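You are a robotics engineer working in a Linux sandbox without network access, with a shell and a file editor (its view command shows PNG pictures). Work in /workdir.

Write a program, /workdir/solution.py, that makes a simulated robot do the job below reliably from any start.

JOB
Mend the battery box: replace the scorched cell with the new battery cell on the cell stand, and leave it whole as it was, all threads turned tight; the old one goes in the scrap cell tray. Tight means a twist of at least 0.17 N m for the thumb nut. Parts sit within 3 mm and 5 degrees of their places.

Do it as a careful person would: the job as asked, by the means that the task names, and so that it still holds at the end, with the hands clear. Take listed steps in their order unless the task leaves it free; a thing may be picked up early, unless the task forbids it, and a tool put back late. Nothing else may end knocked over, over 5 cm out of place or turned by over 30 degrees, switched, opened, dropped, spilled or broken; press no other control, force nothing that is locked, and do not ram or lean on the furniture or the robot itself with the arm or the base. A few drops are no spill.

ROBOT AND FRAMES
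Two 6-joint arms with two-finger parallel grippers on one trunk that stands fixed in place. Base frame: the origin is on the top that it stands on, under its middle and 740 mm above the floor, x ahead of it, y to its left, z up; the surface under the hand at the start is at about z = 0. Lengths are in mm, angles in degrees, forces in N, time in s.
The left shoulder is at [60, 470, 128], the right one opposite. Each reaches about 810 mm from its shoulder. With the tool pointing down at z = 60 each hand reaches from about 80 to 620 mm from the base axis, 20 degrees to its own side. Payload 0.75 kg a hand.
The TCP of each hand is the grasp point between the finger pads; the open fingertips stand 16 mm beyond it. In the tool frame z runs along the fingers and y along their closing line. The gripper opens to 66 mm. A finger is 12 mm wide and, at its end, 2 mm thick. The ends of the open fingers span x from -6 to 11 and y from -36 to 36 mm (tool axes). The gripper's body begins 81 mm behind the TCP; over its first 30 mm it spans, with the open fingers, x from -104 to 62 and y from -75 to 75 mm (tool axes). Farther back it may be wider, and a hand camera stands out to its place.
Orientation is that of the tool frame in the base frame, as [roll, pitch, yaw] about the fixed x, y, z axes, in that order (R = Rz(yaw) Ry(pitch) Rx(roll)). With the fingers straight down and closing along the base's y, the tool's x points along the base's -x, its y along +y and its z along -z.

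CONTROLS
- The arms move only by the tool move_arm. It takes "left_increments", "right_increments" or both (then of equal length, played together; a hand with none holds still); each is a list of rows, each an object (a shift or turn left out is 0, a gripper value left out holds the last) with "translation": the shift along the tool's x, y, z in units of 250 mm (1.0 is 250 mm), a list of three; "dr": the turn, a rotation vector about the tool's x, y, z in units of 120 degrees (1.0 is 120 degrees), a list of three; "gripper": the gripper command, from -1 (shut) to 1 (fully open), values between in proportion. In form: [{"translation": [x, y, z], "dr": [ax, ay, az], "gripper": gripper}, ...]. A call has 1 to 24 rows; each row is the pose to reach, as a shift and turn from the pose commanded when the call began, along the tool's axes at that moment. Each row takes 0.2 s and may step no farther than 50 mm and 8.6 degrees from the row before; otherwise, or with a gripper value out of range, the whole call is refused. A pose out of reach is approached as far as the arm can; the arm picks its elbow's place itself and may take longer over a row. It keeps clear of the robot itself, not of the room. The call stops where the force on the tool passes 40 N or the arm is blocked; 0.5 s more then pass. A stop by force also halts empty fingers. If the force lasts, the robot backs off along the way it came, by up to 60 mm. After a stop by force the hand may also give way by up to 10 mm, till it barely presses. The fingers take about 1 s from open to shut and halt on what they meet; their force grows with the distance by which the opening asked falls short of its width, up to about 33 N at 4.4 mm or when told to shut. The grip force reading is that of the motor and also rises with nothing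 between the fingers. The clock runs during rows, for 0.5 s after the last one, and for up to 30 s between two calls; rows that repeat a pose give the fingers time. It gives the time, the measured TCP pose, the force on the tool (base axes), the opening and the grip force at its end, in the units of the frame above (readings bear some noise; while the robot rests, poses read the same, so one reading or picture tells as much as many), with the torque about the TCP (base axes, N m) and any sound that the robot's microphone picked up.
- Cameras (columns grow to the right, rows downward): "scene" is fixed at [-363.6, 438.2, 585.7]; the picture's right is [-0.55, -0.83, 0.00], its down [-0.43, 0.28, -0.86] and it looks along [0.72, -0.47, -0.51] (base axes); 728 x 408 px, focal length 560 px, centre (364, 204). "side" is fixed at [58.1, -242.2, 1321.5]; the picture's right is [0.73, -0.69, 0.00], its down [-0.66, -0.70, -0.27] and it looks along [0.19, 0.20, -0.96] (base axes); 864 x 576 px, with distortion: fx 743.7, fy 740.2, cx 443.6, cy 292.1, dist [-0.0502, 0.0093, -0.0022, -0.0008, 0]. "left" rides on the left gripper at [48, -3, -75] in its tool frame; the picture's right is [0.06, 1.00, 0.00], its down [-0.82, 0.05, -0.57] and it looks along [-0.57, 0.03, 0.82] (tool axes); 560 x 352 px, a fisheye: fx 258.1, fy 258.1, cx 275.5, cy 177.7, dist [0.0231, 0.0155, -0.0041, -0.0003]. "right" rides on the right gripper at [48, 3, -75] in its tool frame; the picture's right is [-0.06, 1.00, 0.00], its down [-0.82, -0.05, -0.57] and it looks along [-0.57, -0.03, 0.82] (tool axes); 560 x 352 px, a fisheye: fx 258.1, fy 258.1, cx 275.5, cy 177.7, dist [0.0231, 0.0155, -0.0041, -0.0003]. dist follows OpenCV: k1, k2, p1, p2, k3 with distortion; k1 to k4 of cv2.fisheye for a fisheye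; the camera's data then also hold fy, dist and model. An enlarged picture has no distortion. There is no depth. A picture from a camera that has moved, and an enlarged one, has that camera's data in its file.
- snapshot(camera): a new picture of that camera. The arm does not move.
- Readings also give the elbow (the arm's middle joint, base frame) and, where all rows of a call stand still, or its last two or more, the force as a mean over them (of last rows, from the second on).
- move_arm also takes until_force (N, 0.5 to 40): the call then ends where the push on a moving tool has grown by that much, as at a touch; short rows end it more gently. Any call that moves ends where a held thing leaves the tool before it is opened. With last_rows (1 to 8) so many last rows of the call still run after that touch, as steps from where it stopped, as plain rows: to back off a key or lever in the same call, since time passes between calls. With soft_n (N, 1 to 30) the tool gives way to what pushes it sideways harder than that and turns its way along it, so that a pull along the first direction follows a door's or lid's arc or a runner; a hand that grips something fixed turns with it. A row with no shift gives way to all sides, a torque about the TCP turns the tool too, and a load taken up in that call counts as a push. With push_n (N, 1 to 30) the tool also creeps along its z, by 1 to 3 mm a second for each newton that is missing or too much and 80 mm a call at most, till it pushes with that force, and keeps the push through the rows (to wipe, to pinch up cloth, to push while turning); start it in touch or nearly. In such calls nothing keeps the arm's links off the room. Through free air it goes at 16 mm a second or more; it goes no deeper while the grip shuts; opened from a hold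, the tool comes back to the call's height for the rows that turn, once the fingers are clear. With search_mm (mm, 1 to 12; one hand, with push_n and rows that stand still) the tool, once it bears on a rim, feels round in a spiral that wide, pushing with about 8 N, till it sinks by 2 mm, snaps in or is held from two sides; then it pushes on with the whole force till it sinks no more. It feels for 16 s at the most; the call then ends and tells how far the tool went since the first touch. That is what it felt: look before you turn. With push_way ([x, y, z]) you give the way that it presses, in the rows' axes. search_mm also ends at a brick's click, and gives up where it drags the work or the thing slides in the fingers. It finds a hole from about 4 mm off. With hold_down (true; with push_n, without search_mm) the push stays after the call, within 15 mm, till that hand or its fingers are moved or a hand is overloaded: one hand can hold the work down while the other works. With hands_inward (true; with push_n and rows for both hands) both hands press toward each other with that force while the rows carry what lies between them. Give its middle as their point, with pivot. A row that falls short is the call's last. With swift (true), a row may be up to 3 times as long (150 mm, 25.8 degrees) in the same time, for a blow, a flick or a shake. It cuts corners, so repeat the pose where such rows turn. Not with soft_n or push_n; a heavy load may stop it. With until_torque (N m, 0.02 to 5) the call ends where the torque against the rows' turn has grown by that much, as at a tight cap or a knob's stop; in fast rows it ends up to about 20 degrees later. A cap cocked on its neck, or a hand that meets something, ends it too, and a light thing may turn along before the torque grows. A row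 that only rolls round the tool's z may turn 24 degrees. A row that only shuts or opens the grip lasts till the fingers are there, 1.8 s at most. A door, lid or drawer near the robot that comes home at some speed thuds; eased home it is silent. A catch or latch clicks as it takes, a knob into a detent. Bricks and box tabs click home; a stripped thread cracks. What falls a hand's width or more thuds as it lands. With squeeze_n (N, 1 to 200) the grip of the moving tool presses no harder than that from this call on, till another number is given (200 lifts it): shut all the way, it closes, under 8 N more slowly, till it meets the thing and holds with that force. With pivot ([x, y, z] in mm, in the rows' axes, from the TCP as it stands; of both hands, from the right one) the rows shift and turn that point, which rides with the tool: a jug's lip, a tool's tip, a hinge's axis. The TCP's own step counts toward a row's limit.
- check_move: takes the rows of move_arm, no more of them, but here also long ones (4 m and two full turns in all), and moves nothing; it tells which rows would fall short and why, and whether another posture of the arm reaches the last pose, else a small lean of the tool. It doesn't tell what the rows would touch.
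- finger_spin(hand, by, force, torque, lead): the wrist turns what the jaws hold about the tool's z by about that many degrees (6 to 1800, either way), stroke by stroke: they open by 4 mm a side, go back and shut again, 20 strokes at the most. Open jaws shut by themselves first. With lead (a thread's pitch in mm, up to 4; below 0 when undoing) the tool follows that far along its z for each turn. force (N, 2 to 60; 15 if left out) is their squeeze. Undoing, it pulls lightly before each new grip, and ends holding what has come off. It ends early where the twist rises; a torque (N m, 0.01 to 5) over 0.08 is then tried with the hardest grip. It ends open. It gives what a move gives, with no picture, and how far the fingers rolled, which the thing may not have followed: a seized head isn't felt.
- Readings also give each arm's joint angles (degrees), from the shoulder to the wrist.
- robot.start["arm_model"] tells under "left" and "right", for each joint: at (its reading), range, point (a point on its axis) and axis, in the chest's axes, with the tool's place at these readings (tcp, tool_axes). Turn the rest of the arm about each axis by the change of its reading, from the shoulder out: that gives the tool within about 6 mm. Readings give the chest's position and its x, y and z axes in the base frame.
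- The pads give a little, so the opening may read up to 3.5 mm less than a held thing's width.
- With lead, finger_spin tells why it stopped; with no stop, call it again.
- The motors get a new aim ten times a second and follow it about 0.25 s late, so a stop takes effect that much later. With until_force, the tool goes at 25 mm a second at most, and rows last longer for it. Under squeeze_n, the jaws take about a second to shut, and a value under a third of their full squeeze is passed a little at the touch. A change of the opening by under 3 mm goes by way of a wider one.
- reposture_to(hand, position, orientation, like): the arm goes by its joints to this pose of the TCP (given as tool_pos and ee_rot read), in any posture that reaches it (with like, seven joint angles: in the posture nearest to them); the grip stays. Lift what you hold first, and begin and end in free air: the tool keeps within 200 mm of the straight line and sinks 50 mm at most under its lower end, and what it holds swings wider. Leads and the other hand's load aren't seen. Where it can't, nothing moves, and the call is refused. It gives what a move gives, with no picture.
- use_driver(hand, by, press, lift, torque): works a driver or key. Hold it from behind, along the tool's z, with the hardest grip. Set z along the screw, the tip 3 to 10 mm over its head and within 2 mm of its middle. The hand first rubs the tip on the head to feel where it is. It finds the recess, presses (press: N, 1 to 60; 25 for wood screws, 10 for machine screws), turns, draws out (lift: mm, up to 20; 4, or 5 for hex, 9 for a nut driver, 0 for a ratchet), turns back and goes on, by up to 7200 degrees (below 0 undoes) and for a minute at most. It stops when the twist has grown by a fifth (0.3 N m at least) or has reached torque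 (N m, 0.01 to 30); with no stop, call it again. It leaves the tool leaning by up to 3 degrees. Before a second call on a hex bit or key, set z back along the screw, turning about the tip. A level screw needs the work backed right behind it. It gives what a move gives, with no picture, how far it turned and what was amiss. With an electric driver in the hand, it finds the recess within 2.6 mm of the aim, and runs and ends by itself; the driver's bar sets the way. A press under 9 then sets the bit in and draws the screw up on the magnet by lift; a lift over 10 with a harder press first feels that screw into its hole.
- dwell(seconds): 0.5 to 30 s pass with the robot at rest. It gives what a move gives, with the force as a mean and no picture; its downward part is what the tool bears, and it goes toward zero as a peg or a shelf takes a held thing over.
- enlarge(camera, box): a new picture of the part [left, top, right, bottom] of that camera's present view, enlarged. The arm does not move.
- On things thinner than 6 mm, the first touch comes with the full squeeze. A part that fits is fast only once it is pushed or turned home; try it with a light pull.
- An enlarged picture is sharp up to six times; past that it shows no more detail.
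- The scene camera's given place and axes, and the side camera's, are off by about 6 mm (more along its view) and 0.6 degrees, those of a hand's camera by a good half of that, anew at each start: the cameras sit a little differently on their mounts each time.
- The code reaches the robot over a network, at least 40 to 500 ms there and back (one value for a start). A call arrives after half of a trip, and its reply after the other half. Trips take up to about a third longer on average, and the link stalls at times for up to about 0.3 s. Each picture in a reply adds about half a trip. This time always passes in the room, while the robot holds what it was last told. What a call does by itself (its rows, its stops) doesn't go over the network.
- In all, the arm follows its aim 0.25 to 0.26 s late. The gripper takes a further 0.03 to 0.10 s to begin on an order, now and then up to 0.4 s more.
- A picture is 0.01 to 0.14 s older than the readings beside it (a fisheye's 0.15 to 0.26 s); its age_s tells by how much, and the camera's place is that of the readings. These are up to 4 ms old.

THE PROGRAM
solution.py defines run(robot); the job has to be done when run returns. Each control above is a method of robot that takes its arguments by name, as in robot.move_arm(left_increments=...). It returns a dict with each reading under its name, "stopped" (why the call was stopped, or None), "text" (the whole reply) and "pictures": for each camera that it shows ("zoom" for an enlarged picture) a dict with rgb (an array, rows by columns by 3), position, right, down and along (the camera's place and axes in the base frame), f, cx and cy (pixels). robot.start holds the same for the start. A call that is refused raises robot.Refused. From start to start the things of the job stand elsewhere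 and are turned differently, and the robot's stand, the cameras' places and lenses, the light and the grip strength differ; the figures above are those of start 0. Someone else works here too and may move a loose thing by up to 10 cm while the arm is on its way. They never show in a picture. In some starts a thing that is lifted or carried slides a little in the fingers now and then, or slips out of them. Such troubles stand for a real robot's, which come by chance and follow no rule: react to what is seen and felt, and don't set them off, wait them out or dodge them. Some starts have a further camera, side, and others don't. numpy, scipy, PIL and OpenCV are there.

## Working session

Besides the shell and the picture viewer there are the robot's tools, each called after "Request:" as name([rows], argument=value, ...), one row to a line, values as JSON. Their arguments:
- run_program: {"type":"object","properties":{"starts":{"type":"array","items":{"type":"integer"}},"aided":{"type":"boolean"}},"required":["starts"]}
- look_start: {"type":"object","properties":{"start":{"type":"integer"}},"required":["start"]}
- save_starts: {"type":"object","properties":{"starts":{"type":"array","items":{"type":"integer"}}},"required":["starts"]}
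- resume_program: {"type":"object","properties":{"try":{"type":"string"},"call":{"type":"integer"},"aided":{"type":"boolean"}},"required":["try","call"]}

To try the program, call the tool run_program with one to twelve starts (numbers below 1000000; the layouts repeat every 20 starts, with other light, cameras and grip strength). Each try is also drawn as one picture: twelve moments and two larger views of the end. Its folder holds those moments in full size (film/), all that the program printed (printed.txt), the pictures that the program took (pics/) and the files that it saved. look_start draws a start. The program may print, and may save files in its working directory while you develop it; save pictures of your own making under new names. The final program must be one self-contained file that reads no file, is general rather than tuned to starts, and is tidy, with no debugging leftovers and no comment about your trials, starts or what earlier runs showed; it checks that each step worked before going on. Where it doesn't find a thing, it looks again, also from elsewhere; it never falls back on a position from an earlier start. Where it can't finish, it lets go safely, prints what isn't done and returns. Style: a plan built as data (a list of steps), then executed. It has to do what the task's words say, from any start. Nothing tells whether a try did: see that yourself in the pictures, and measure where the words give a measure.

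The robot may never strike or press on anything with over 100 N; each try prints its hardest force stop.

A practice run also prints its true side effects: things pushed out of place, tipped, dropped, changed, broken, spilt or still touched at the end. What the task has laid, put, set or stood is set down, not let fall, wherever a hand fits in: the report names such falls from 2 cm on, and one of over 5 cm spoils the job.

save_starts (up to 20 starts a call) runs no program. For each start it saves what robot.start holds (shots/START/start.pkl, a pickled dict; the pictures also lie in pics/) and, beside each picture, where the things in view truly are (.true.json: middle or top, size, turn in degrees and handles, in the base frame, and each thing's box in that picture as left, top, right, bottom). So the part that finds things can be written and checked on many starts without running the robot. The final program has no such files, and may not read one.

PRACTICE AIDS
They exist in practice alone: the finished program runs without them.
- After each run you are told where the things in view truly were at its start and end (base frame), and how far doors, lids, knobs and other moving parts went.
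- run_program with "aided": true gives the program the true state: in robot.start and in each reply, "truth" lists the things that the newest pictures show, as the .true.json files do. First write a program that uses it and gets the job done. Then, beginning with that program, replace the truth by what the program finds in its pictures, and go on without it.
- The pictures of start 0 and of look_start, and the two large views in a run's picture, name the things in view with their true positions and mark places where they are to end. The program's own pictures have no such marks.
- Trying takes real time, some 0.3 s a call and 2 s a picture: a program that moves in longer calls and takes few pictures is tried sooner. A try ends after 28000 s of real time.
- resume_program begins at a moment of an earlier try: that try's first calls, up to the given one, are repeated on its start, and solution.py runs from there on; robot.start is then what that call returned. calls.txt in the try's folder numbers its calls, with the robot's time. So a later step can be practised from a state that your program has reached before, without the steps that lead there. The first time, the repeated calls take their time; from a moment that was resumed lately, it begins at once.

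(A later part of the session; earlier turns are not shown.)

```bash
cd /workdir/dev; cat src/70_skills.py src/80_plan.py
```

```text
# ---------------------------------------------------------------- picking and placing

def grip_pose(arm, kind, T, offset=TIP_X):
    """The tool pose that grips a part at T, with the part's middle at the tool's x = offset."""
    return T @ pointing_down((0, 0, kind.grip + TIP_Z), 90 * arm.side) @ pose((-offset, 0, 0))


def reaches(arm, G, lift):
    distance, bearing, swivel = arm.polar(G)
    return abs(swivel) < 150 and distance > min(140 + abs(swivel), 180) - max(G[2, 3] - 20, 0) / 3 and all(
        arm.solve(pose((*8 * rot_z(bearing)[:2, 0], dz)) @ G) is not None for dz in (0, lift))


def reaches_seat(bench, arm, thing):
    return reaches(arm, grip_pose(arm, thing.kind, bench.seat_of(thing)), ROD_TOP + HEADROOM - thing.seat[2, 3])


def best_turn(arm, kind, T, relief):
    """Of the turns that leave a thing on the table as it is, the one that gives the hand most room."""
    rated = []
    for turn in range(0, 360, 20 if kind.round else 180):
        G = grip_pose(arm, kind, T @ flat(0, 0, turn))
        if all(reaches(arm, G @ pose((x, 0, 0)), kind.height - kind.grip + 32) for x in (0, 24)):
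            room = min(relief.clearance(apply(G, hand_bulk(kind.gape))), 10)
            rated.append((room - (abs(arm.polar(G)[2]) if kind.round else turn) / 50, turn))
    return T @ flat(0, 0, max(rated)[1]) if rated else None


def can_pick(bench, arm, thing):
    if thing.place == "box":
        return reaches_seat(bench, arm, thing)
    return best_turn(arm, thing.kind, thing.T, bench.relief) is not None


def descend(arm, G, heights):
    for height in heights:
        arm.move(raised(G, height), pace=max(3, abs(arm.tool[2, 3] - G[2, 3] - height) / 5))


def press(arm, G, heights):
    """Goes down in stages until the hand bears on something; tells whether it does."""
    free = arm.push
    for height in heights:
        arm.move(raised(G, height), pace=3, touching=True)
        lag = arm.tool[2, 3] - G[2, 3] - height
        if lag > 3.5 or lag > 0.6 and arm.push > free + 4:
            return True
    return False


def settle(arm, G):
    """Goes down the last millimetres in small steps, as the joints stick and slip, and stays there."""
    for _ in range(10):
        gap = arm.tool[2, 3] - G[2, 3]
        if gap < 0.7:
            break
        arm.sink(max(0.6, gap / 3))
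    arm.relax()


def hover(bench, arm, thing):
    """Brings the open hand over the thing, so that its camera has it in plain view."""
    kind = thing.kind
    bench.use(arm)
    bench.travel(arm, raised(grip_pose(arm, kind, thing.T, -20), kind.height - kind.grip + 30), kind.gape)


def straddle(bench, arm, thing, offset=TIP_X):
    """Brings the open fingers round the thing."""
    kind = thing.kind
    above, slack = kind.height - kind.grip + 20, np.array([1.5 if kind.round else 3, 1.5, kind.slack])
    hover(bench, arm, thing)
    bench.expect(arm, thing)
    for extra in (0, 0.2, 0.4, 0.8):
        G = grip_pose(arm, kind, thing.T, offset)
        descend(arm, G, (above, 14, 8, 3.5))
        settle(arm, G)
        bench.expect(arm, thing)
        if (abs(inv(grip_pose(arm, kind, thing.T, offset)) @ arm.tool)[:3, 3] < slack + extra).all():
            return
        above = 20
    raise Trouble(f"the hand does not come to rest at the {thing.name}")


def take_hold(bench, arm, thing):
    arm.grip(0)
    if abs(arm.opening + 1.3 - thing.kind.width) > 1.5:
        arm.grip(thing.kind.gape)
        raise Trouble(f"the grip on the {thing.name} has the wrong width")
    held = inv(arm.tool) @ thing.T
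    held[1, 3] = 0
    bench.note(thing, "hand", held, [0.5, 1, 1, 1, 1, 1], arm)


def let_go(bench, arm, place, T, sigma):
    thing = arm.held
    arm.relax()
    bench.note(thing, place, T, sigma)
    arm.grip(thing.kind.gape)
    arm.move(raised(arm.tool, thing.kind.height - thing.kind.grip + 22), pace=8)


def look_in_hand(bench, arm, *others):
    if not any(bench.look(arm, *others, arm.held, margin=margin) for margin in (1.25, 1.8)):
        raise Trouble(f"the {arm.held.name} is not seen between the fingers")


def pick(bench, arm, thing):
    if thing.place == "box":
        return (unscrew if thing.kind is NUT else draw_out)(bench, arm, thing)
    bench.note(thing, thing.place, best_turn(arm, thing.kind, thing.T, bench.standing(10, [thing])), [2, 2, 0.1, 0.1, 0.1, 1])
    straddle(bench, arm, thing)
    take_hold(bench, arm, thing)
    arm.move(raised(arm.tool, 20), pace=6)
    look_in_hand(bench, arm)


def draw_out(bench, arm, thing):
    """Lifts a part off the rods or out of its pocket, and gives way if it jams."""
    straddle(bench, arm, thing)
    take_hold(bench, arm, thing)
    G = arm.tool
    for height in np.arange(4, thing.entry + 14, 7):
        arm.move(raised(G, height), pace=3, touching=True)
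        if G[2, 3] + height - arm.tool[2, 3] > 5 and arm.push < -8:
            press(arm, G, np.arange(arm.tool[2, 3] - G[2, 3], -5, -4))
            let_go(bench, arm, "box", bench.seat_of(thing), DRIFT["box"][1])
            raise Trouble(f"the {thing.name} jams")
    arm.move(raised(G, ROD_TOP + HEADROOM - thing.seat[2, 3]), pace=8)
    look_in_hand(bench, arm)


def free_spot(bench, arm, thing, arms):
    """A pose on the bare table that all these arms reach, near the box but out of the way of the work."""
    kind, snug, wide = thing.kind, bench.standing(10), bench.standing(20)
    places = lattice(np.arange(-160, 520, 10), np.arange(-660, 661, 10), [0])
    spans = {a: norm(places[:, :2] - a.shoulder[:2]) for a in bench.arms}
    cost = {NUT: 2, HOOD: 0.2}.get(kind, 0.8) * norm(places - bench.nest.T[:3, 3])
    cost += sum(np.interp(spans[a], (210, 280, 480, 560), (200, 0, 80, 220)) for a in arms)
    cost += sum(np.maximum(640 - spans[a], 0) for a in bench.arms if a not in arms)
    cost += sum(6 * np.maximum(70 + kind.half[1] - norm(places - t.T[:3, 3]), 0)
                for t in bench.things.values() if t.place == "table" and t.kind is NEW_CELL)
    options, rated = [], []
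    for turn in (0,) if kind.round else (0, 30, -30, 60, -60, 90):
        foot = apply(flat(0, 0, turn), kind.bulk(12)[::2])
        bare = (snug.at(places[:, None] + foot).max(1) == 0) & np.all([abs(spans[a] - 385) < 175 for a in arms], 0)
        options += [(cost[i] + 0.4 * abs(turn), *places[i, :2], turn) for i in np.flatnonzero(bare)]
    options.sort()
    for cost, x, y, turn in options[:200] + options[200::5]:
        if len(rated) > 30 or any(total < cost + 150 or norm(T[:2, 3] - (x, y)) < 50 for total, T in rated):
            continue
        turned = [best_turn(a, kind, flat(x, y, turn), snug) for a in arms]
        if any(T is None for T in turned):
            continue
        hands = np.vstack([apply(grip_pose(a, kind, T), hand_bulk(kind.gape)) for a, T in zip(arms, turned)])
        if snug.clearance(hands) > 0 and wide.clearance(hands) > -20:
            spot = turned[arms.index(arm)]
            rated.append((cost + 0.3 * bench.route(arm, raised(spot, CARRY_HEIGHT) @ inv(thing.T))[0], spot))
    if not rated:
        raise Trouble(f"there is no room on the table for the {thing.name}")
    return min(rated, key=lambda r: r[0])[1]


def set_down(bench, arm, spot, place="table"):
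    thing = arm.held
    bench.travel(arm, raised(spot, 30) @ inv(thing.T))
    look_in_hand(bench, arm)
    G = spot @ inv(thing.T)
    descend(arm, G, (22, 15, 9))
    if not press(arm, G, np.arange(4.5, -14, -2.5)) or thing.world[2, 3] > spot[2, 3] + 6:
        raise Trouble(f"the {thing.name} does not meet the {place} where it should")
    let_go(bench, arm, place, flat(*thing.world[:2, 3], yaw_of(thing.world), spot[2, 3]), [2, 2, 0.1, 0.1, 0.1, 1])
    bench.expect(arm, thing)


def bring(bench, thing, arms):
    """Gets the thing into one of these hands, by way of the table if only the other one reaches it."""
    if not arms:
        raise Trouble(f"no hand reaches the place for the {thing.name}")
    while thing.holder not in arms:
        if thing.holder:
            set_down(bench, thing.holder, free_spot(bench, thing.holder, thing, bench.arms))
        elif not thing.place:
            recover(bench, thing)
        elif thing.kind.upright not in (thing.kind, OLD_CELL):
            raise Trouble(f"the {thing.name} has fallen over")
        else:
            able = [arm for arm in bench.arms if can_pick(bench, arm, thing)]
            if not able:
                raise Trouble(f"no hand reaches the {thing.name}")
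            pick(bench, min(able, key=lambda arm: (arm not in arms, arm.polar(thing.T)[0])), thing)
    return thing.holder


def sight_rods(bench, arm, thing):
    """Holds the part aside, so that one picture shows both it and where it has to go."""
    over = at_height(bench.seat_of(thing), ROD_TOP + HEADROOM + 4) @ inv(thing.T)
    aside = (-22 * (thing.kind is NUT), 0, 0) if thing.kind.round else (35, 3.5 * thing.kind.half[0] * arm.side, 0)
    bench.travel(arm, over @ pose(aside))
    look_in_hand(bench, arm)
    if not bench.look(arm, bench.nest, *[bench.things["hood"]] * (thing.kind is NUT), bench.carrier, margin=1.05):
        raise Trouble("the carrier is not seen in its nest")
    arm.move(at_height(bench.seat_of(thing), ROD_TOP + HEADROOM + 4) @ inv(thing.T), pace=12)


def insert(bench, arm, thing):
    """Lowers a held part to its seat; where it catches on the way, it is eased off and tried a little aside."""
    gap = entry = thing.entry
    sight_rods(bench, arm, thing)
    descend(arm, bench.seat_of(thing) @ inv(thing.T), [entry + 21, entry + 15])
    look_in_hand(bench, arm, bench.nest)
    for aside in np.array([(0, 0), (0, 0), (0, -1), (0, 1), (-1, 0), (1, 0), (0, 0)]):
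        G = flat(*aside * (1.3 if gap > entry - 3 else 0.8), 0) @ bench.seat_of(thing) @ inv(thing.T)
        if norm(G[:2, 3] - arm.tool[:2, 3]) > 6:
            break
        descend(arm, G, gap + np.array([9, 5.5, 2.5]))
        press(arm, G, np.r_[np.arange(gap - 1.5, 0, -5), -2, -5, -8])
        look_in_hand(bench, arm, bench.nest)
        gap = thing.world[2, 3] - bench.seat_of(thing)[2, 3]
        if gap < min(0.62 * entry, 5):
            return let_go(bench, arm, "box", bench.seat_of(thing), DRIFT["box"][0])
    raise Trouble(f"the {thing.name} does not go in")


def sits(bench, thing, height=None):
    """Whether a part of the box is seen in its place."""
    seat = bench.seat_of(thing) if height is None else at_height(bench.seat_of(thing), height)
    arm = min(bench.arms, key=lambda a: (not reaches_seat(bench, a, thing), norm(a.tool[:3, 3] - seat[:3, 3])))
    hover(bench, arm, thing)
    if not bench.look(arm, bench.nest, thing):
        return False
    miss = inv(seat) @ thing.T
    return norm(miss[:2, 3]) < 3 and miss[2, 3] < 3.5 and tilt_of(miss) < 5


# ---------------------------------------------------------------- the thumb nuts

STROKE, NUT_GAPE = 234.0, 34.0
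TIGHT, TIGHT_ENOUGH = 0.27, 0.21        # N m: the twist aimed at, and the least accepted where the fingers slip


def regrip(arm, swivel):
    """Lets go of the nut, turns the hand to this angle from the middle of its range, and grips again."""
    arm.roll(swivel - arm.side * arm.command[5], jaws=(NUT_GAPE, 0))
    if abs(arm.opening + 1 - NUT.width) > 2:
        arm.grip(NUT.gape)
        raise Trouble("the fingers have missed the nut")


def unscrew(bench, arm, nut):
    hood = bench.things["hood"]
    straddle(bench, arm, nut, offset=0)
    swivel = arm.side * arm.command[5]
    turns = (bench.seat_of(nut)[2, 3] - nut.T[2, 3]) / THREAD_PITCH
    for stroke in range(int(np.ceil((max(turns, 0.5) + 0.7) * 360 / STROKE))):
        regrip(arm, STROKE / 2)
        arm.roll(-STROKE, lead=THREAD_PITCH * (stroke * STROKE < turns * 360))
    regrip(arm, swivel + 60)
    arm.roll(-60)
    bench.note(nut, "box", bench.seat_of(nut))
    take_hold(bench, arm, nut)
    G = arm.tool
    descend(arm, G, (4, 8))
    if not bench.look(arm, hood) or apply(hood.T @ inv(hood.seat), nut.seat[:3, 3])[2] > nut.seat[2, 3] + 2.5:
        press(arm, G, (4, 0, -3))
        let_go(bench, arm, "box", nut.world, DRIFT["box"][1])
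        raise Trouble(f"the {nut.name} has not come off")
    descend(arm, G, [25])
    look_in_hand(bench, arm)


def run_down(bench, arm, nut):
    """Spins the nut down till it bears on the hood, the last turn slowly."""
    straddle(bench, arm, nut, offset=0)
    turns = (nut.T[2, 3] - HOOD_TOP) / THREAD_PITCH
    while turns > -2.5:
        regrip(arm, -STROKE / 2)
        turns -= STROKE / 360
        if arm.roll(STROKE, 23.5 if turns > 0.8 else 11.2, THREAD_PITCH * (turns > 0), until_torque=0.08):
            arm.roll(-arm.side * arm.command[5], jaws=(NUT.gape, None))
            return bench.note(nut, "box", at_height(bench.seat_of(nut), HOOD_TOP), [0.6, 0.6, 1.5, 0.2, 0.2, 0])
    arm.grip(NUT.gape)
    raise Trouble(f"the {nut.name} does not run down")


def twist_tight(bench, arm, nut):
    """Turns on in small steps until the wrist's torque, less its friction, shows the nut tight."""
    straddle(bench, arm, nut, offset=2.5)
    arm.roll(-30)
    idle = []
    for _ in range(6):
        arm.roll(3)
        idle.append(arm.torque)
    regrip(arm, arm.side * arm.command[5])
    twists = [0, 0]
    while sorted(twists)[-2] < TIGHT and len(twists) < 16 and arm.opening > NUT.width - 2:
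        arm.roll(1 if twists[-1] > TIGHT else 3)
        twists.append(arm.torque - np.median(idle))
    arm.grip(NUT.gape)
    arm.move(raised(arm.tool, 35), pace=8)
    return sorted(twists)[-2] >= TIGHT_ENOUGH


# ---------------------------------------------------------------- the steps of the job
# Each step can be run again after a trouble: it goes on from the state that the bench is in.

def raise_hands(bench):
    for arm in bench.arms:
        distance, bearing, swivel = arm.polar(arm.tool)
        arm.move(arm.from_polar(min(distance, 380), bearing, swivel, arm.home[2, 3]), opening=66)
    withdraw(bench)


def withdraw(bench):
    for arm in bench.arms:
        bench.travel(arm, arm.home)


def box_views(bench):
    """Ever more pictures that may show the box."""
    fixed = [name for name in ("scene", "side") if name in bench.robot.start["pictures"]]
    for name in fixed:
        yield View(bench.robot.snapshot(camera=name)["pictures"][name])
    for arm in bench.arms:
        for station in arm.stations:
            bench.travel(arm, station, 66)
            yield arm.picture(lattice((-400, 40), (-250, 250), [200]), 1)


def find_box(bench, box):
    for view in box_views(bench):
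        fits = [Fit(view, BOX.shapes, inv(view.T) @ T, np.diag(np.square([9, 9, 3, 0.5, 0.5, 6])), step=4)
                for _, T in search(BOX, view, *WORK_AREA, count=24)]
        best = max((fit for fit in fits if fit.count > 200), key=lambda fit: fit.support, default=None)
        if best and best.support > 0.65:
            T = view.T @ best.T
            return bench.note(box, "fixed", flat(*T[:2, 3], wrap(yaw_of(T), 180)))
    raise Trouble("the battery box is not seen")


def look_around(bench, box):
    """Each hand looks over the table from above, and learns its coarse errors from the sight of the box."""
    bench.overviews.clear()
    for arm in bench.arms:
        arm.errors[:] = 0
        bench.belief.reset(arm, np.diag(ARM_SIGMA ** 2))
        bench.use(arm)
        bench.sight_fingers(arm)
        distance, bearing, _ = arm.polar(box.T)
        bench.travel(arm, arm.from_polar(max(distance - 200, 210), bearing, 0, arm.home[2, 3]), 66)
        if not (bench.look(arm, box, margin=1.8) and bench.look(arm, box)):
            raise Trouble(f"the {arm.name} hand does not see the box")
        for station in arm.stations:
            bench.travel(arm, station)
            bench.overview(arm)
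            if abs(wrap(bearing - arm.polar(station)[1])) < 30:
                bench.look(arm, box)
    bench.relief = Relief.carved(bench.overview_pictures(), [box])


def calibrate(bench, box):
    """Each hand looks at the box from near by, in several postures."""
    for arm in bench.arms:
        bench.use(arm)
        seen = []
        for x, y, z, heading in ((0, -120, 220, 90), (-15, -60, 190, 30), (10, -80, 180, 120), (0, -70, 165, 90)):
            G = box.T @ pointing_down((x, y * arm.side, z), heading * arm.side)
            while not reaches(arm, G, 10) and arm.polar(G)[0] > 400:
                G = pose(-15 * rot_z(arm.polar(G)[1])[:, 0]) @ G
            bench.travel(arm, G, 66)
            seen.append(bench.look(arm, box))
            bench.overview(arm)
        if sum(seen) < 3:
            raise Trouble(f"the {arm.name} hand loses sight of the box")


def take_stock(bench, box, *loose):
    """Notes the parts of the box, finds the loose things, and maps what else stands on the table."""
    views = bench.overview_pictures()
    bench.relief = Relief.carved(views, [box])
    for thing in loose:
        if not thing.place and not bench.find_in(thing, views, *WORK_AREA):
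            bench.find(thing)
    bench.relief = Relief.carved(views, [box, *loose])
    bench.note(box, None)
    bench.note(bench.nest, "fixed", box.T)
    for thing in bench.things.values():
        if thing.seat is not None:
            seat = at_height(thing.seat, HOOD_TOP) if thing.kind is NUT else thing.seat
            bench.note(thing, "box", box.T @ seat, DRIFT["box"][0])


def take_off(bench, part):
    if part.place != "table":
        arm = bring(bench, part, bench.arms)
        set_down(bench, arm, free_spot(bench, arm, part, [arm]))


def tell_scorched(bench, old, new):
    """The scorched cell is the one whose sleeve is no longer purple."""
    arm = bench.nearest_arm(bench.nest.T)
    bench.use(arm)
    sleeves = np.array([apply(bench.carrier.T @ T, lattice((-3, 3), (-3, 3), (25, 32, 39, 46))) for T in POCKETS])
    counts = np.zeros((2, len(POCKETS)))
    for x, y, z, heading in ((-40, -25, 150, 20), (-60, -60, 160, 50), (60, -60, 160, 130)):
        bench.travel(arm, bench.nest.T @ pointing_down((x, y * arm.side, z), heading * arm.side), 66)
        bench.expect(arm, bench.carrier)
        view = arm.picture(apply(inv(arm.tool), sleeves.reshape(-1, 3)))
        counts += np.sum(view.probe("purple", apply(inv(view.T), sleeves)), 2)
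        purple = counts[1] / np.maximum(counts[0], 1)
        worst, next_worst = np.argsort(purple)[:2]
        if counts[0].min() >= 8 and purple[worst] < purple[next_worst] - 0.3:
            old.seat = new.seat = POCKETS[worst]
            bench.note(bench.things[f"cell {worst}"], None)
            return bench.note(old, "box", bench.seat_of(old), DRIFT["box"][0])
    raise Trouble("no cell looks scorched")


def scrap(bench, cell, tray):
    if not tray.place:
        bench.find(tray)
    arms = [arm for arm in bench.arms if best_turn(arm, cell.kind, tray.T, bench.relief) is not None]
    arm = bring(bench, cell, arms)
    spot = best_turn(arm, cell.kind, raised(tray.T, TRAY_FLOOR), bench.standing(10))
    bench.travel(arm, raised(spot, 80) @ inv(cell.T) @ pose((40, 0, 0)))
    bench.expect(arm, tray)
    set_down(bench, arm, best_turn(arm, cell.kind, raised(tray.T, TRAY_FLOOR), bench.standing(10)), "tray")


def put_in(bench, part):
    if not part.place:
        bench.find(part)
    if part.place != "box" or not sits(bench, part):
        insert(bench, bring(bench, part, [arm for arm in bench.arms if reaches_seat(bench, arm, part)]), part)
        if not sits(bench, part):
            raise Trouble(f"the {part.name} does not sit in its place")


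def screw_down(bench, nut):
    run_down(bench, bench.nearest_arm(nut.T), nut)


def tighten(bench, nut):
    arm = bench.nearest_arm(nut.T)
    if not twist_tight(bench, arm, nut):
        run_down(bench, arm, nut)
        raise Trouble(f"the {nut.name} is not tight yet")
    if not sits(bench, nut, HOOD_TOP):
        raise Trouble(f"the {nut.name} does not sit on the hood")


def lay_aside(bench):
    for arm in bench.arms:
        if arm.held:
            set_down(bench, arm, free_spot(bench, arm, arm.held, [arm]))


def open_hands(bench):
    for arm in bench.arms:
        if arm.held:
            bench.note(arm.held, None)
        arm.grip(arm.opening + 12)


PLAN = [
    ("raise the hands", raise_hands),
    ("find the battery box", find_box, "box"),
    ("look over the table", look_around, "box"),
    ("set the hands true by the box", calibrate, "box"),
    ("find the new cell and the scrap tray", take_stock, "box", "tray", "new cell"),
    ("take off the left thumb nut", take_off, "left nut"),
    ("take off the right thumb nut", take_off, "right nut"),
    ("take off the hood", take_off, "hood"),
    ("take off the board", take_off, "board"),
    ("take off the contact bar", take_off, "bar"),
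    ("take off the spacer", take_off, "spacer"),
    ("tell which cell is scorched", tell_scorched, "scorched cell", "new cell"),
    ("put the scorched cell in the scrap tray", scrap, "scorched cell", "tray"),
    ("put in the new cell", put_in, "new cell"),
    ("put back the spacer", put_in, "spacer"),
    ("put back the contact bar", put_in, "bar"),
    ("put back the board", put_in, "board"),
    ("put back the hood", put_in, "hood"),
    ("put on the right thumb nut", put_in, "right nut"),
    ("screw down the right thumb nut", screw_down, "right nut"),
    ("put on the left thumb nut", put_in, "left nut"),
    ("screw down the left thumb nut", screw_down, "left nut"),
    ("tighten the left thumb nut", tighten, "left nut"),
    ("tighten the right thumb nut", tighten, "right nut"),
    ("take the hands clear", withdraw),
]
RETREAT = [("set down what is held", lay_aside), ("open the hands", open_hands), ("take the hands clear", withdraw)]
ATTEMPTS = 6


def attempt(bench, title, action, *names):
    for _ in range(ATTEMPTS):
        try:
            action(bench, *(bench.things[name] for name in names))
            return True
        except (Trouble, bench.robot.Refused) as trouble:
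            print(f"{title}: {trouble}")
            if isinstance(trouble, Slip):
                bench.note(trouble.thing, None)
    return False


def run(robot):
    bench = Bench(robot)
    for done, step in enumerate(PLAN):
        if not attempt(bench, *step):
            for last_step in RETREAT:
                attempt(bench, *last_step)
            print("Not done:", "; ".join(title for title, *_ in PLAN[done:-1]))
            return
    print("Done: the cell is replaced, the box closed and both nuts are tight.")
```

```bash
cd /workdir/dev; cat mk.sh; echo ----; cat ed.py; echo ----; cat dry.py; echo ----; cat mc.py; echo ---; cat mc.sh; echo ---; cat x_drop.py; echo ---; ls; sed -n 50,62p src/50_arm.py
```

```text
#!/bin/bash
# mk.sh [extra python line]  -> debug build ; mk.sh final -> clean build
cd /workdir
if [ "$1" = final ]; then cat dev/src/*.py > solution.py; else (cat dev/src/*.py dev/debug.py; echo "$1") > solution.py; fi
python3 -c "import ast;ast.parse(open('solution.py').read());exec(open('solution.py').read())" && wc -l solution.py
----
import glob
def sub(old,new,count=1):
    hits=[p for p in sorted(glob.glob('/workdir/dev/src/*.py')) if old in open(p).read()]
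    assert len(hits)==1,(old[:80],hits)
    s=open(hits[0]).read();assert count is None or s.count(old)==count,(old[:80],s.count(old));open(hits[0],'w').write(s.replace(old,new))
def redef(name,new):
    """replace a whole def (top level or method)"""
    import re
    for p in sorted(glob.glob('/workdir/dev/src/*.py')):
        L=open(p).read().split('\n')
        for i,l in enumerate(L):
            m=re.match(r'( *)def %s\('%name,l)
            if m:
                ind=len(m.group(1));j=i+1
                while j<len(L) and (not L[j].strip() or len(L[j])-len(L[j].lstrip())>ind): j+=1
                while not L[j-1].strip(): j-=1
                open(p,'w').write('\n'.join(L[:i]+new.strip('\n').split('\n')+L[j:]));return
    raise KeyError(name)
----
# dry run of the plan with ideal kinematics and no vision
from t24 import *
import load,sys,traceback
G=vars(load);S=dict(t=0,calls=0,pics=0,w=24,spin=0,top=0)
class Refused(Exception): pass
def call(s,control,**k):
    S['calls']+=1;S['t']+=.8;r={'stopped':None}
    if control=='move_arm':
        rows=k[s.name+'_increments'];S['t']+=.2*len(rows);assert 1<=len(rows)<=24
        X=np.array([np.zeros(6)]+[np.r_[np.multiply(x['translation'],250),np.multiply(x['dr'],120)] for x in rows]);D=np.array([untwist(inv(twist(a))@twist(b)) for a,b in zip(X,X[1:])])
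        if norm(D[:,:3]).max()>50 or any((norm(d[3:])>8.6) and (norm(d[3:5])>.01 or abs(d[5])>24) for d in D): print('  REFUSED',norm(D[:,:3]).max(),norm(D[:,3:]).max())
        d=s.command-s.q;s.q=s.q+np.sign(d)*np.maximum(abs(d)-DEAD_BAND,0)
        for x in rows:
            if 'gripper' in x: s.readings[s.name+'_grip_width']=max((x['gripper']+1)*33,S['w']-1.1);S['tw']=0
        if 'until_torque' in k:
            S['spin']+=1
            if S['spin']%10==0: r['stopped']='torque'
        S['tw']=S.get('tw',0)+abs(d[5])*(s.opening<24);s.readings[s.name+'_moment']=[0,0,.12+min(.01*S['tw'],.4)]
    return r
Arm.call=call
class V:
    T=np.eye(4)
    def probe(s,c,X): m=np.ones(X.shape[:-1],bool);k=m.copy();k[1]=0;return m,k
def pic(s,*a): S['pics']+=1;S['calls']+=2;S['t']+=1.5;return V()
Arm.picture=pic;Bench.measure=lambda *a:True
st=G['straddle']
def straddle(b,a,t,*x,**k): S['w']=t.kind.width;return st(b,a,t,*x,**k)
G['straddle']=straddle
pr=G['press']
def press(a,T,h): pr(a,T,[max(x,0) for x in h if x>-3]);return True
G['press']=press
mv=Arm.move
def move(arm,*w,**k):
    if arm.held and len(w)>1:
        S['ways'].append(np.array([(T@arm.held.T)[:3,3] for T in w]));S['len']+=norm(np.diff(S['ways'][-1],axis=0)).sum()
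        if (h:=S['ways'][-1][:,2].max())>150: print('  high',arm.held.name,round(h),w[0][:2,3].round(),w[-1][:2,3].round())
    return mv(arm,*w,**k)
Arm.move=move
ims=[]
if __name__=='__main__':
  for n in (map(int,sys.argv[1].split(',')) if len(sys.argv)>1 else range(20)):
    S.update(t=0,calls=0,pics=0,spin=0,top=0,ways=[],len=0);b=fake_bench(n);b.robot.Refused=Refused;t0=time.time()
    for nm in('left nut','right nut'): b.things[nm].T=at_height(b.things[nm].T,HOOD_TOP)
    for a in b.arms: a.forget_command()
    G['ATTEMPTS']=1
    try: ok=all(attempt(b,*step) for step in PLAN[5:12]);H=b.standing(0).heights;ok=ok and all(attempt(b,*step) for step in PLAN[12:])
    except Exception: ok=False;traceback.print_exc()
    print(n,ok,'t %.0f'%S['t'],S['calls'],S['pics'],'len %d cpu %d'%(S['len'],time.time()-t0),flush=True)
    im=cv2.applyColorMap(np.uint8(np.clip(H/280*255,0,255)),cv2.COLORMAP_TURBO);im[H==0]=255;im=cv2.resize(im,None,fx=5,fy=5,interpolation=0)
    for w in S['ways']:
        for p in w: cv2.circle(im,(int((p[1]+755)/2),int((p[0]+305)/2)),2,(0,0,0) if p[2]<45 else (255,0,255),-1)
    ims.append(im[430:50:-1,675:20:-1])
  mosaic(ims,3,600,labels=sys.argv[1].split(',') if len(sys.argv)>1 else list(range(20)))
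----
# how often a moved part could not be gripped
from dry import *
import collections
rng=np.random.default_rng(0);C=collections.defaultdict(collections.Counter);pk=G['pick'];MARGIN=10
def least(s,z): return np.interp(abs(s),[0,45,120,160],[134,171,179,153])-20*min((z-20)/60,1)
def why(b,t,T,R,shift=0,lean=0,gape=20):
    out='far'
    for a in b.arms:
      for turn in(0,180):
        Gp=T@flat(0,shift,turn)@pointing_down((0,0,t.kind.grip),90*a.side,lean)@pose((-TIP_X,0,-TIP_Z));d,_,s=a.polar(Gp@pose((0,0,-100)))
        if d>590 or abs(s)>150: continue
        H=apply(Gp,hand_bulk(t.kind.width+gape))
        w='shoulder' if d<least(s,Gp[2,3]) else 'fixed' if R[0].clearance(H)<0 else 'box' if R[1].clearance(H)<0 else 'loose' if R[2].clearance(H)<0 else 'ok'
        out=min(out,w,key=['ok','loose','box','fixed','shoulder','far'].index)
    return out
def pick(b,a,t):
    if t.place=='table' and not t.kind.round:
        Z=Relief(np.zeros(Relief.SIZE));o=[x for x in b.things.values() if x.place and x is not t]
        P=lattice(*(c+10*np.arange(k) for c,k in zip(Relief.CORNER,Relief.SIZE)),[0]);l=truth_of(S['n'])['battery box leaflet'];Q=apply(inv(flat(*l['centre'][:2],l['yaw']+90)),P)
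        fx=Relief(np.maximum(np.where((abs(Q[:,0])<92)&(abs(Q[:,1])<205),np.minimum(280,10+(Q[:,0]+92)*2.8),0),b.relief.heights.ravel()*(abs(P[:,1])<45)*(P[:,0]<45)*(P[:,0]>-100)).reshape(Relief.SIZE))
        R=[fx,Z.furnished([x for x in o if x.place!='table' or x.kind is TRAY],0),Z.furnished([x for x in o if x.place=='table'],0)];A=b.standing(MARGIN,[t]);n=0
        for _ in range(600):
            r,an=rng.uniform(50,100),rng.uniform(0,7);T=pose((r*np.cos(an),r*np.sin(an),0))@t.T@flat(0,0,rng.uniform(-8,8))
            if A.at(apply(T,t.kind.bulk())).max()>0: continue
            w=why(b,t,T,R);C['plain'][w]+=1;C[t.name][w]+=1;C[S['n']][w]+=1
            if w!='ok': w=why(b,t,T,R,gape=8)
            C['gape'][w]+=1;m=10 if t.kind is BOARD else 25 if t.kind is HOOD else 50
            if w!='ok' and any(why(b,t,T,R,s*m,0,8)=='ok' for s in(-1,1)): w='ok'
            C['shift'][w]+=1
            if w!='ok' and any(why(b,t,T,R,s*m,l,8)=='ok' for s in(-1,0,1) for l in(-25,25)): w='ok'
            C['lean'][w]+=1;n+=1
            if n==40: break
    return pk(b,a,t)
G['pick']=pick;L=[]
for n in map(int,sys.argv[1].split(',')):
    S.update(t=0,calls=0,pics=0,spin=0,top=0,ways=[],len=0,n=n);b=fake_bench(n);b.robot.Refused=Refused
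    for nm in('left nut','right nut'): b.things[nm].T=at_height(b.things[nm].T,HOOD_TOP)
    for a in b.arms: a.forget_command()
    G['ATTEMPTS']=1
    if not all(attempt(b,*step) for step in PLAN[5:18]): print(n,'FAILED')
    L.append(S['len'])
pickle.dump((dict(C),L),open('/tmp/mc%s.pkl'%sys.argv[1][:1],'wb'))
---
cd /workdir/dev; python3 mc.py 0,2,4,6,8,10,12,14,16,18 & python3 mc.py 1,3,5,7,9,11,13,15,17,19; wait
python3 - <<'E'
import pickle,collections
C=collections.defaultdict(collections.Counter);L=[]
for k in '01':
    c,l=pickle.load(open(f'/tmp/mc{k}.pkl','rb'));L+=l
    for n,v in c.items(): C[n]+=v
for n,v in C.items():
    if isinstance(n,str): print(n,{k:round(100*x/sum(v.values()),1) for k,x in v.most_common()})
print({n:round(100-100*C[n]['ok']/sum(C[n].values())) for n in range(20) if C[n]},'len',sum(L)/len(L))
E
---

_rng=np.random.default_rng()
_vi2=View.__init__
def _view_init2(s,p):
    _vi2(s,p);_PICS[-1]['truth']=_B.get('truth');_PICS[-1]['off']=_B.get('off',0)
    if 'b' in _B: _PICS[-1]['things']={n:(t.world if t.T is not None else None,t.place) for n,t in _B['b'].things.items()}
View.__init__=_view_init2
def _drop(bench,part):
    arm=bring(bench,part,bench.arms)
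    spot=raised(free_spot(bench,arm,part,[arm]),30) if part.kind is not NEW_CELL else at_height(bench.nest.T@pose((0,-40*arm.side,0)),130)
    goal=spot@inv(part.T) if part.kind is not NEW_CELL else grip_pose(arm,part.kind,spot)
    bulk=np.vstack([hand_bulk(arm.opening),apply(part.T,part.kind.bulk())])
    way=route(arm,goal,bulk,bench.standing(20));arm.move(way[0],pace=20)
    n=len(way);k=min(int(_rng.integers(min(3,n-2),n-1)) if part.kind is not NEW_CELL else int(_rng.integers(1,n-1)),22)
    def play(commands,opening=None):
        batch,here=commands[:k+1],inv(arm.nominal(arm.command));arm.command=batch[-1].copy()
        arm.send([untwist(here@arm.nominal(c)) for c in batch],{k:part.kind.width+8})
    arm.play=play
    try: arm.move(*way[1:],touching=True)
    except Trouble: pass
    del arm.play
    bench.note(part,None);last=part.T
    _log('DROPPED',part.name,k,n,last[:3,3])
    for i,(height,aside) in enumerate(((200,0),(240,12))):
        bench.face(arm,last,height,aside)
        if i==0: v=arm.snapshot();_PICS[-1]['tag']='lost '+part.name
        v=arm.picture(apply(inv(arm.tool),lattice(last[0,3]+np.array([-150,150]),last[1,3]+np.array([-150,150]),[0])),1);_PICS[-1]['tag']='lost '+part.name
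    L=[t for t in _B.get('truth') or [] if _TN[part.name] in t['name'] and 'centre' in t and (part.kind is not NEW_CELL or t['centre'][2]!=45)]
    t=min(L,key=lambda t:norm(last[:2,3]-t['centre'][:2])) if L else None
    _log('REST',part.name,last[:3,3],t)
    if t:
        T=flat(*(np.array(t['centre'])+_B['off'])[:2],t.get('yaw',0)+90)
        bench.relief.stand(apply(raised(T,max(0,t['centre'][2]-part.kind.height/2)),part.kind.bulk(20*(t.get('tilt',0)>30))))
        if arm.polar(T)[0]<600:
            bench.face(arm,T,150);arm.picture(apply(inv(arm.tool)@T,lattice((-70,70),(-90,90),(0,40))),1);_PICS[-1]['tag']='near '+part.name
ATTEMPTS=2;RETREAT=[]
PLAN=PLAN[:5]+[('drop '+n,_drop,n) for n in ('left nut','right nut','hood','board','bar','spacer')]+[PLAN[11]]+[('drop '+n,_drop,n) for n in ('scorched cell','new cell')]
---
cal.pkl
cal.py
cal10.py
debug.py
dims.py
dry.py
e1.py
e2.py
e3.py
e4.py
ed.py
geo.py
ins.py
kin.py
lg.sh
lib0.py
load.py
mc.py
mc.sh
mk.sh
mos.py
moved.py
ms.py
near.py
ortho.py
plot.py
rel.py
replay.py
rest.py
sh.py
show.py
src
src_022
src_024
sup.py
t1.py
t10.py
t11.py
t12.py
t13.py
t14.py
t15.py
t16.py
t17.py
t18.py
t19.py
t2.py
t20.py
t21.py
t22.py
t23.py
t24.py
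t25.py
t26.py
t3.py
t30.py
t31.py
t32.py
t33.py
t4.py
t5.py
t6.py
t7.py
t8.py
t9.py
vis0.py
x1.py
x2.py
x3.py
x4.py
x5.py
x6.py
x7.py
x8.py
x_common.py
x_drop.py
x_reach.py
x_resume.py
        self.forget_command()

    # -- kinematics

    def chain(self, q):
        """The tool's pose by the motors alone, with the joints' axes and places."""
        s = self.side
        turret = rot_z(s * q[0])
        elbow = self.shoulder + UPPER_ARM * (turret @ rot_y(q[1] + ELBOW_CRANK))[:, 2]
        forearm = turret @ rot_y(q[1] + q[2]) @ rot_z(s * q[3])
        wrist = elbow + FOREARM * forearm[:, 2]
        hand = forearm @ rot_y(q[4]) @ rot_z(s * q[5])
        axes = [s * turret[:, 2], turret[:, 1], turret[:, 1], s * forearm[:, 2], forearm[:, 1], s * hand[:, 2]]
```

```bash
cd /workdir; cat dev/wrap*.py dev/debug*.py 2>/dev/null | head -150
```

```text
# ======== development wrapper ========
import pickle, time, traceback, sys
np.set_printoptions(precision=1, suppress=True, linewidth=200)
_LOG=[];_PICS=[];_B={};_depth=[0]
def _t(): return _B['b'].arms[0].readings['t'] if 'b' in _B else 0
def _log(*a):
    _LOG.append('%6.1f c%-4d'%(_t(),_B.get('calls',0))+'  '*_depth[0]+' '.join(str(x) for x in a))
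_TN={'hood':'battery hood','board':'board','bar':'bar','spacer':'spacer','new cell':'battery cell','scorched cell':'scorched','left nut':'nut','right nut':'nut','carrier':'carrier','tray':'tray','box':'battery hood'}
def _truth(th):
    c=apply(th.world,(0,0,th.kind.height/2+4*(th.name=='carrier')));L=[t for t in _B.get('truth') or [] if _TN.get(th.name,'?') in t['name'] and 'centre' in t]
    if not L: return ''
    t=min(L,key=lambda t:norm(c-t['centre']))
    if th.name=='box': _B['off']=np.r_[(c-t['centre'])[:2],0]
    return 'TRUE %s tilt %s yaw %s d %s'%(np.array(t['centre']),t.get('tilt'),t.get('yaw'),c-_B.get('off',0)-t['centre'])
class _Robot:
    def __init__(s,r): s._r=r;s.start=r.start;s.Refused=r.Refused
    def __getattr__(s,n):
        def f(**k):
            r=getattr(s._r,n)(**k);_B['calls']=_B.get('calls',0)+1
            if r.get('pictures'): _B['truth']=r.get('truth')
            ex=[l for l in r['text'].split('\n') if any(w in l.lower() for w in('sound','thud','crack','click','heard'))]
            if ex or r.get('stopped'): _log('!!',n,r.get('stopped'),ex)
            return r
        return f
_vi=View.__init__
def _view_init(s,p):
    _vi(s,p);s.n=len(_PICS);_PICS.append(dict(jpg=cv2.imencode('.jpg',s.rgb[:,:,::-1],[1,92])[1],fits=[],tag='',cam={k:v for k,v in p.items() if k!='rgb'},view=s))
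    if len(_PICS)>1: _close(_PICS[-2])
def _close(e):
    v=e.pop('view',None)
    if v is not None: e['free']=cv2.imencode('.png',v.free)[1];e['T']=v.T
View.__init__=_view_init
_fi=Fit.__init__;_F=[]
def _fit_init(s,view,*a,**k):
    _fi(s,view,*a,**k);_F.append(s);del _F[:-4]
Fit.__init__=_fit_init
_ab=Belief.absorb
def _absorb(s,H,fit,*a): _B['fit']=fit;_ab(s,H,fit,*a)
Belief.absorb=_absorb
_me=Bench.measure
def _measure(s,arm,th,view,*a,**k):
    _F.clear();_B['fit']=None;r=_me(s,arm,th,view,*a,**k);e=_PICS[view.n];e['tag']+=' '+th.name+('' if r else '!')
    f=_B['fit'] or max(_F,key=lambda f:f.support)
    e['fits'].append(view.pixels(apply(f.T,f.visible(f.T)[0])).astype(np.float16))
    e.setdefault('cases',[]).append(dict(name=th.name,place=th.place,start=f.start,covs=[x.cov for x in _F],screens=[(t.name,inv(view.T)@t.world) for t in s.things.values() if t.place and t is not th],ok=r))
    _log('p%d'%view.n,arm.name[0],th.name,th.place,'ok' if r else 'FAIL','/'.join('%.2f'%x.support for x in _F),'n%d'%f.count,f.shift,'at',th.world[:3,3],'tilt %.1f'%tilt_of(th.world),('in %s'%th.T[:3,3] if th.holder else ''),_truth(th))
    return r
Bench.measure=_measure
_mv=Arm.move
def _move(s,*w,**k):
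    try: _mv(s,*w,**k)
    finally: _log('mv',s.name[0],w[-1][:3,3],'h%.0f'%heading_of(w[-1]),'err',s.tool[:3,3]-w[-1][:3,3],'F%.1f'%s.push,'o%.1f'%s.opening,('top %.0f'%max(x[2,3] for x in w) if len(w)>1 else ''),'T' if k.get('touching') else '')
Arm.move=_move
_ro=Arm.roll
def _roll(s,angle,*a,**k):
    r=_ro(s,angle,*a,**k);_log('roll %.0f q6 %.0f'%(angle,s.q[5]),s.tool[:3,3],'M%.2f F%.1f o%.1f g%.0f'%(s.torque,s.push,s.opening,s.readings[s.name+'_finger_force']));return r
Arm.roll=_roll
def _trace(f,name):
    def g(*a,**k):
        _log('>',name,*[x.name for x in a if hasattr(x,'name')]);_depth[0]+=1
        try: return f(*a,**k)
        except Trouble as e:
            if not hasattr(e,'seen'): e.seen=1;_log('TROUBLE',e)
            raise
        finally: _depth[0]-=1
    return g
for _n in 'straddle take_hold let_go draw_out set_down insert sight_rods unscrew run_down twist_tight press stand_up sits recover'.split():
    if _n in globals(): globals()[_n]=_trace(globals()[_n],_n)
for _n in ('find','find_in'): setattr(Bench,_n,_trace(getattr(Bench,_n),_n))
_se=search
def search(*a,**k):
    r=_se(*a,**k);_log('search','p%d'%a[1].n,[(round(float(s),2),T[:2,3].round().tolist(),round(yaw_of(T)),round(tilt_of(T))) for s,T in r[:3]]);return r
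_at=attempt;_STATES={}
def _state(b):
    return dict(calls=_B.get('calls',0),cov=b.belief.cov.copy(),relief=b.relief.heights.copy(),arms=[(a.errors.copy(),a.mount,a.command.copy()) for a in b.arms],off=_B.get('off',0),
        things={n:(t.T,t.place,t.holder and t.holder.name,t.seat) for n,t in b.things.items()},standing=b.standing(0).heights)
def attempt(b,title,*a):
    _B['b']=b;_STATES[title]=_state(b);_log('==',title,'cpu %.0f'%time.process_time());r=_at(b,title,*a);_save()
    if title==globals().get('STOP_AFTER'): raise SystemError('stop')
    return r
def _save():
    open('log.txt','w').write('\n'.join(_LOG)+'\n')
_run=run
def run(robot):
    try: _run(_Robot(robot))
    except SystemError: pass
    except Exception: _log(traceback.format_exc());print(traceback.format_exc()[-120:])
    finally:
        _STATES['end']=_state(_B['b']);_save()
        for e in _PICS:_close(e)
        pickle.dump(_PICS,open('pics.pkl','wb'));pickle.dump(_STATES,open('states.pkl','wb'));print('t',_t(),'calls',_B['calls'],'pics',len(_PICS))
```

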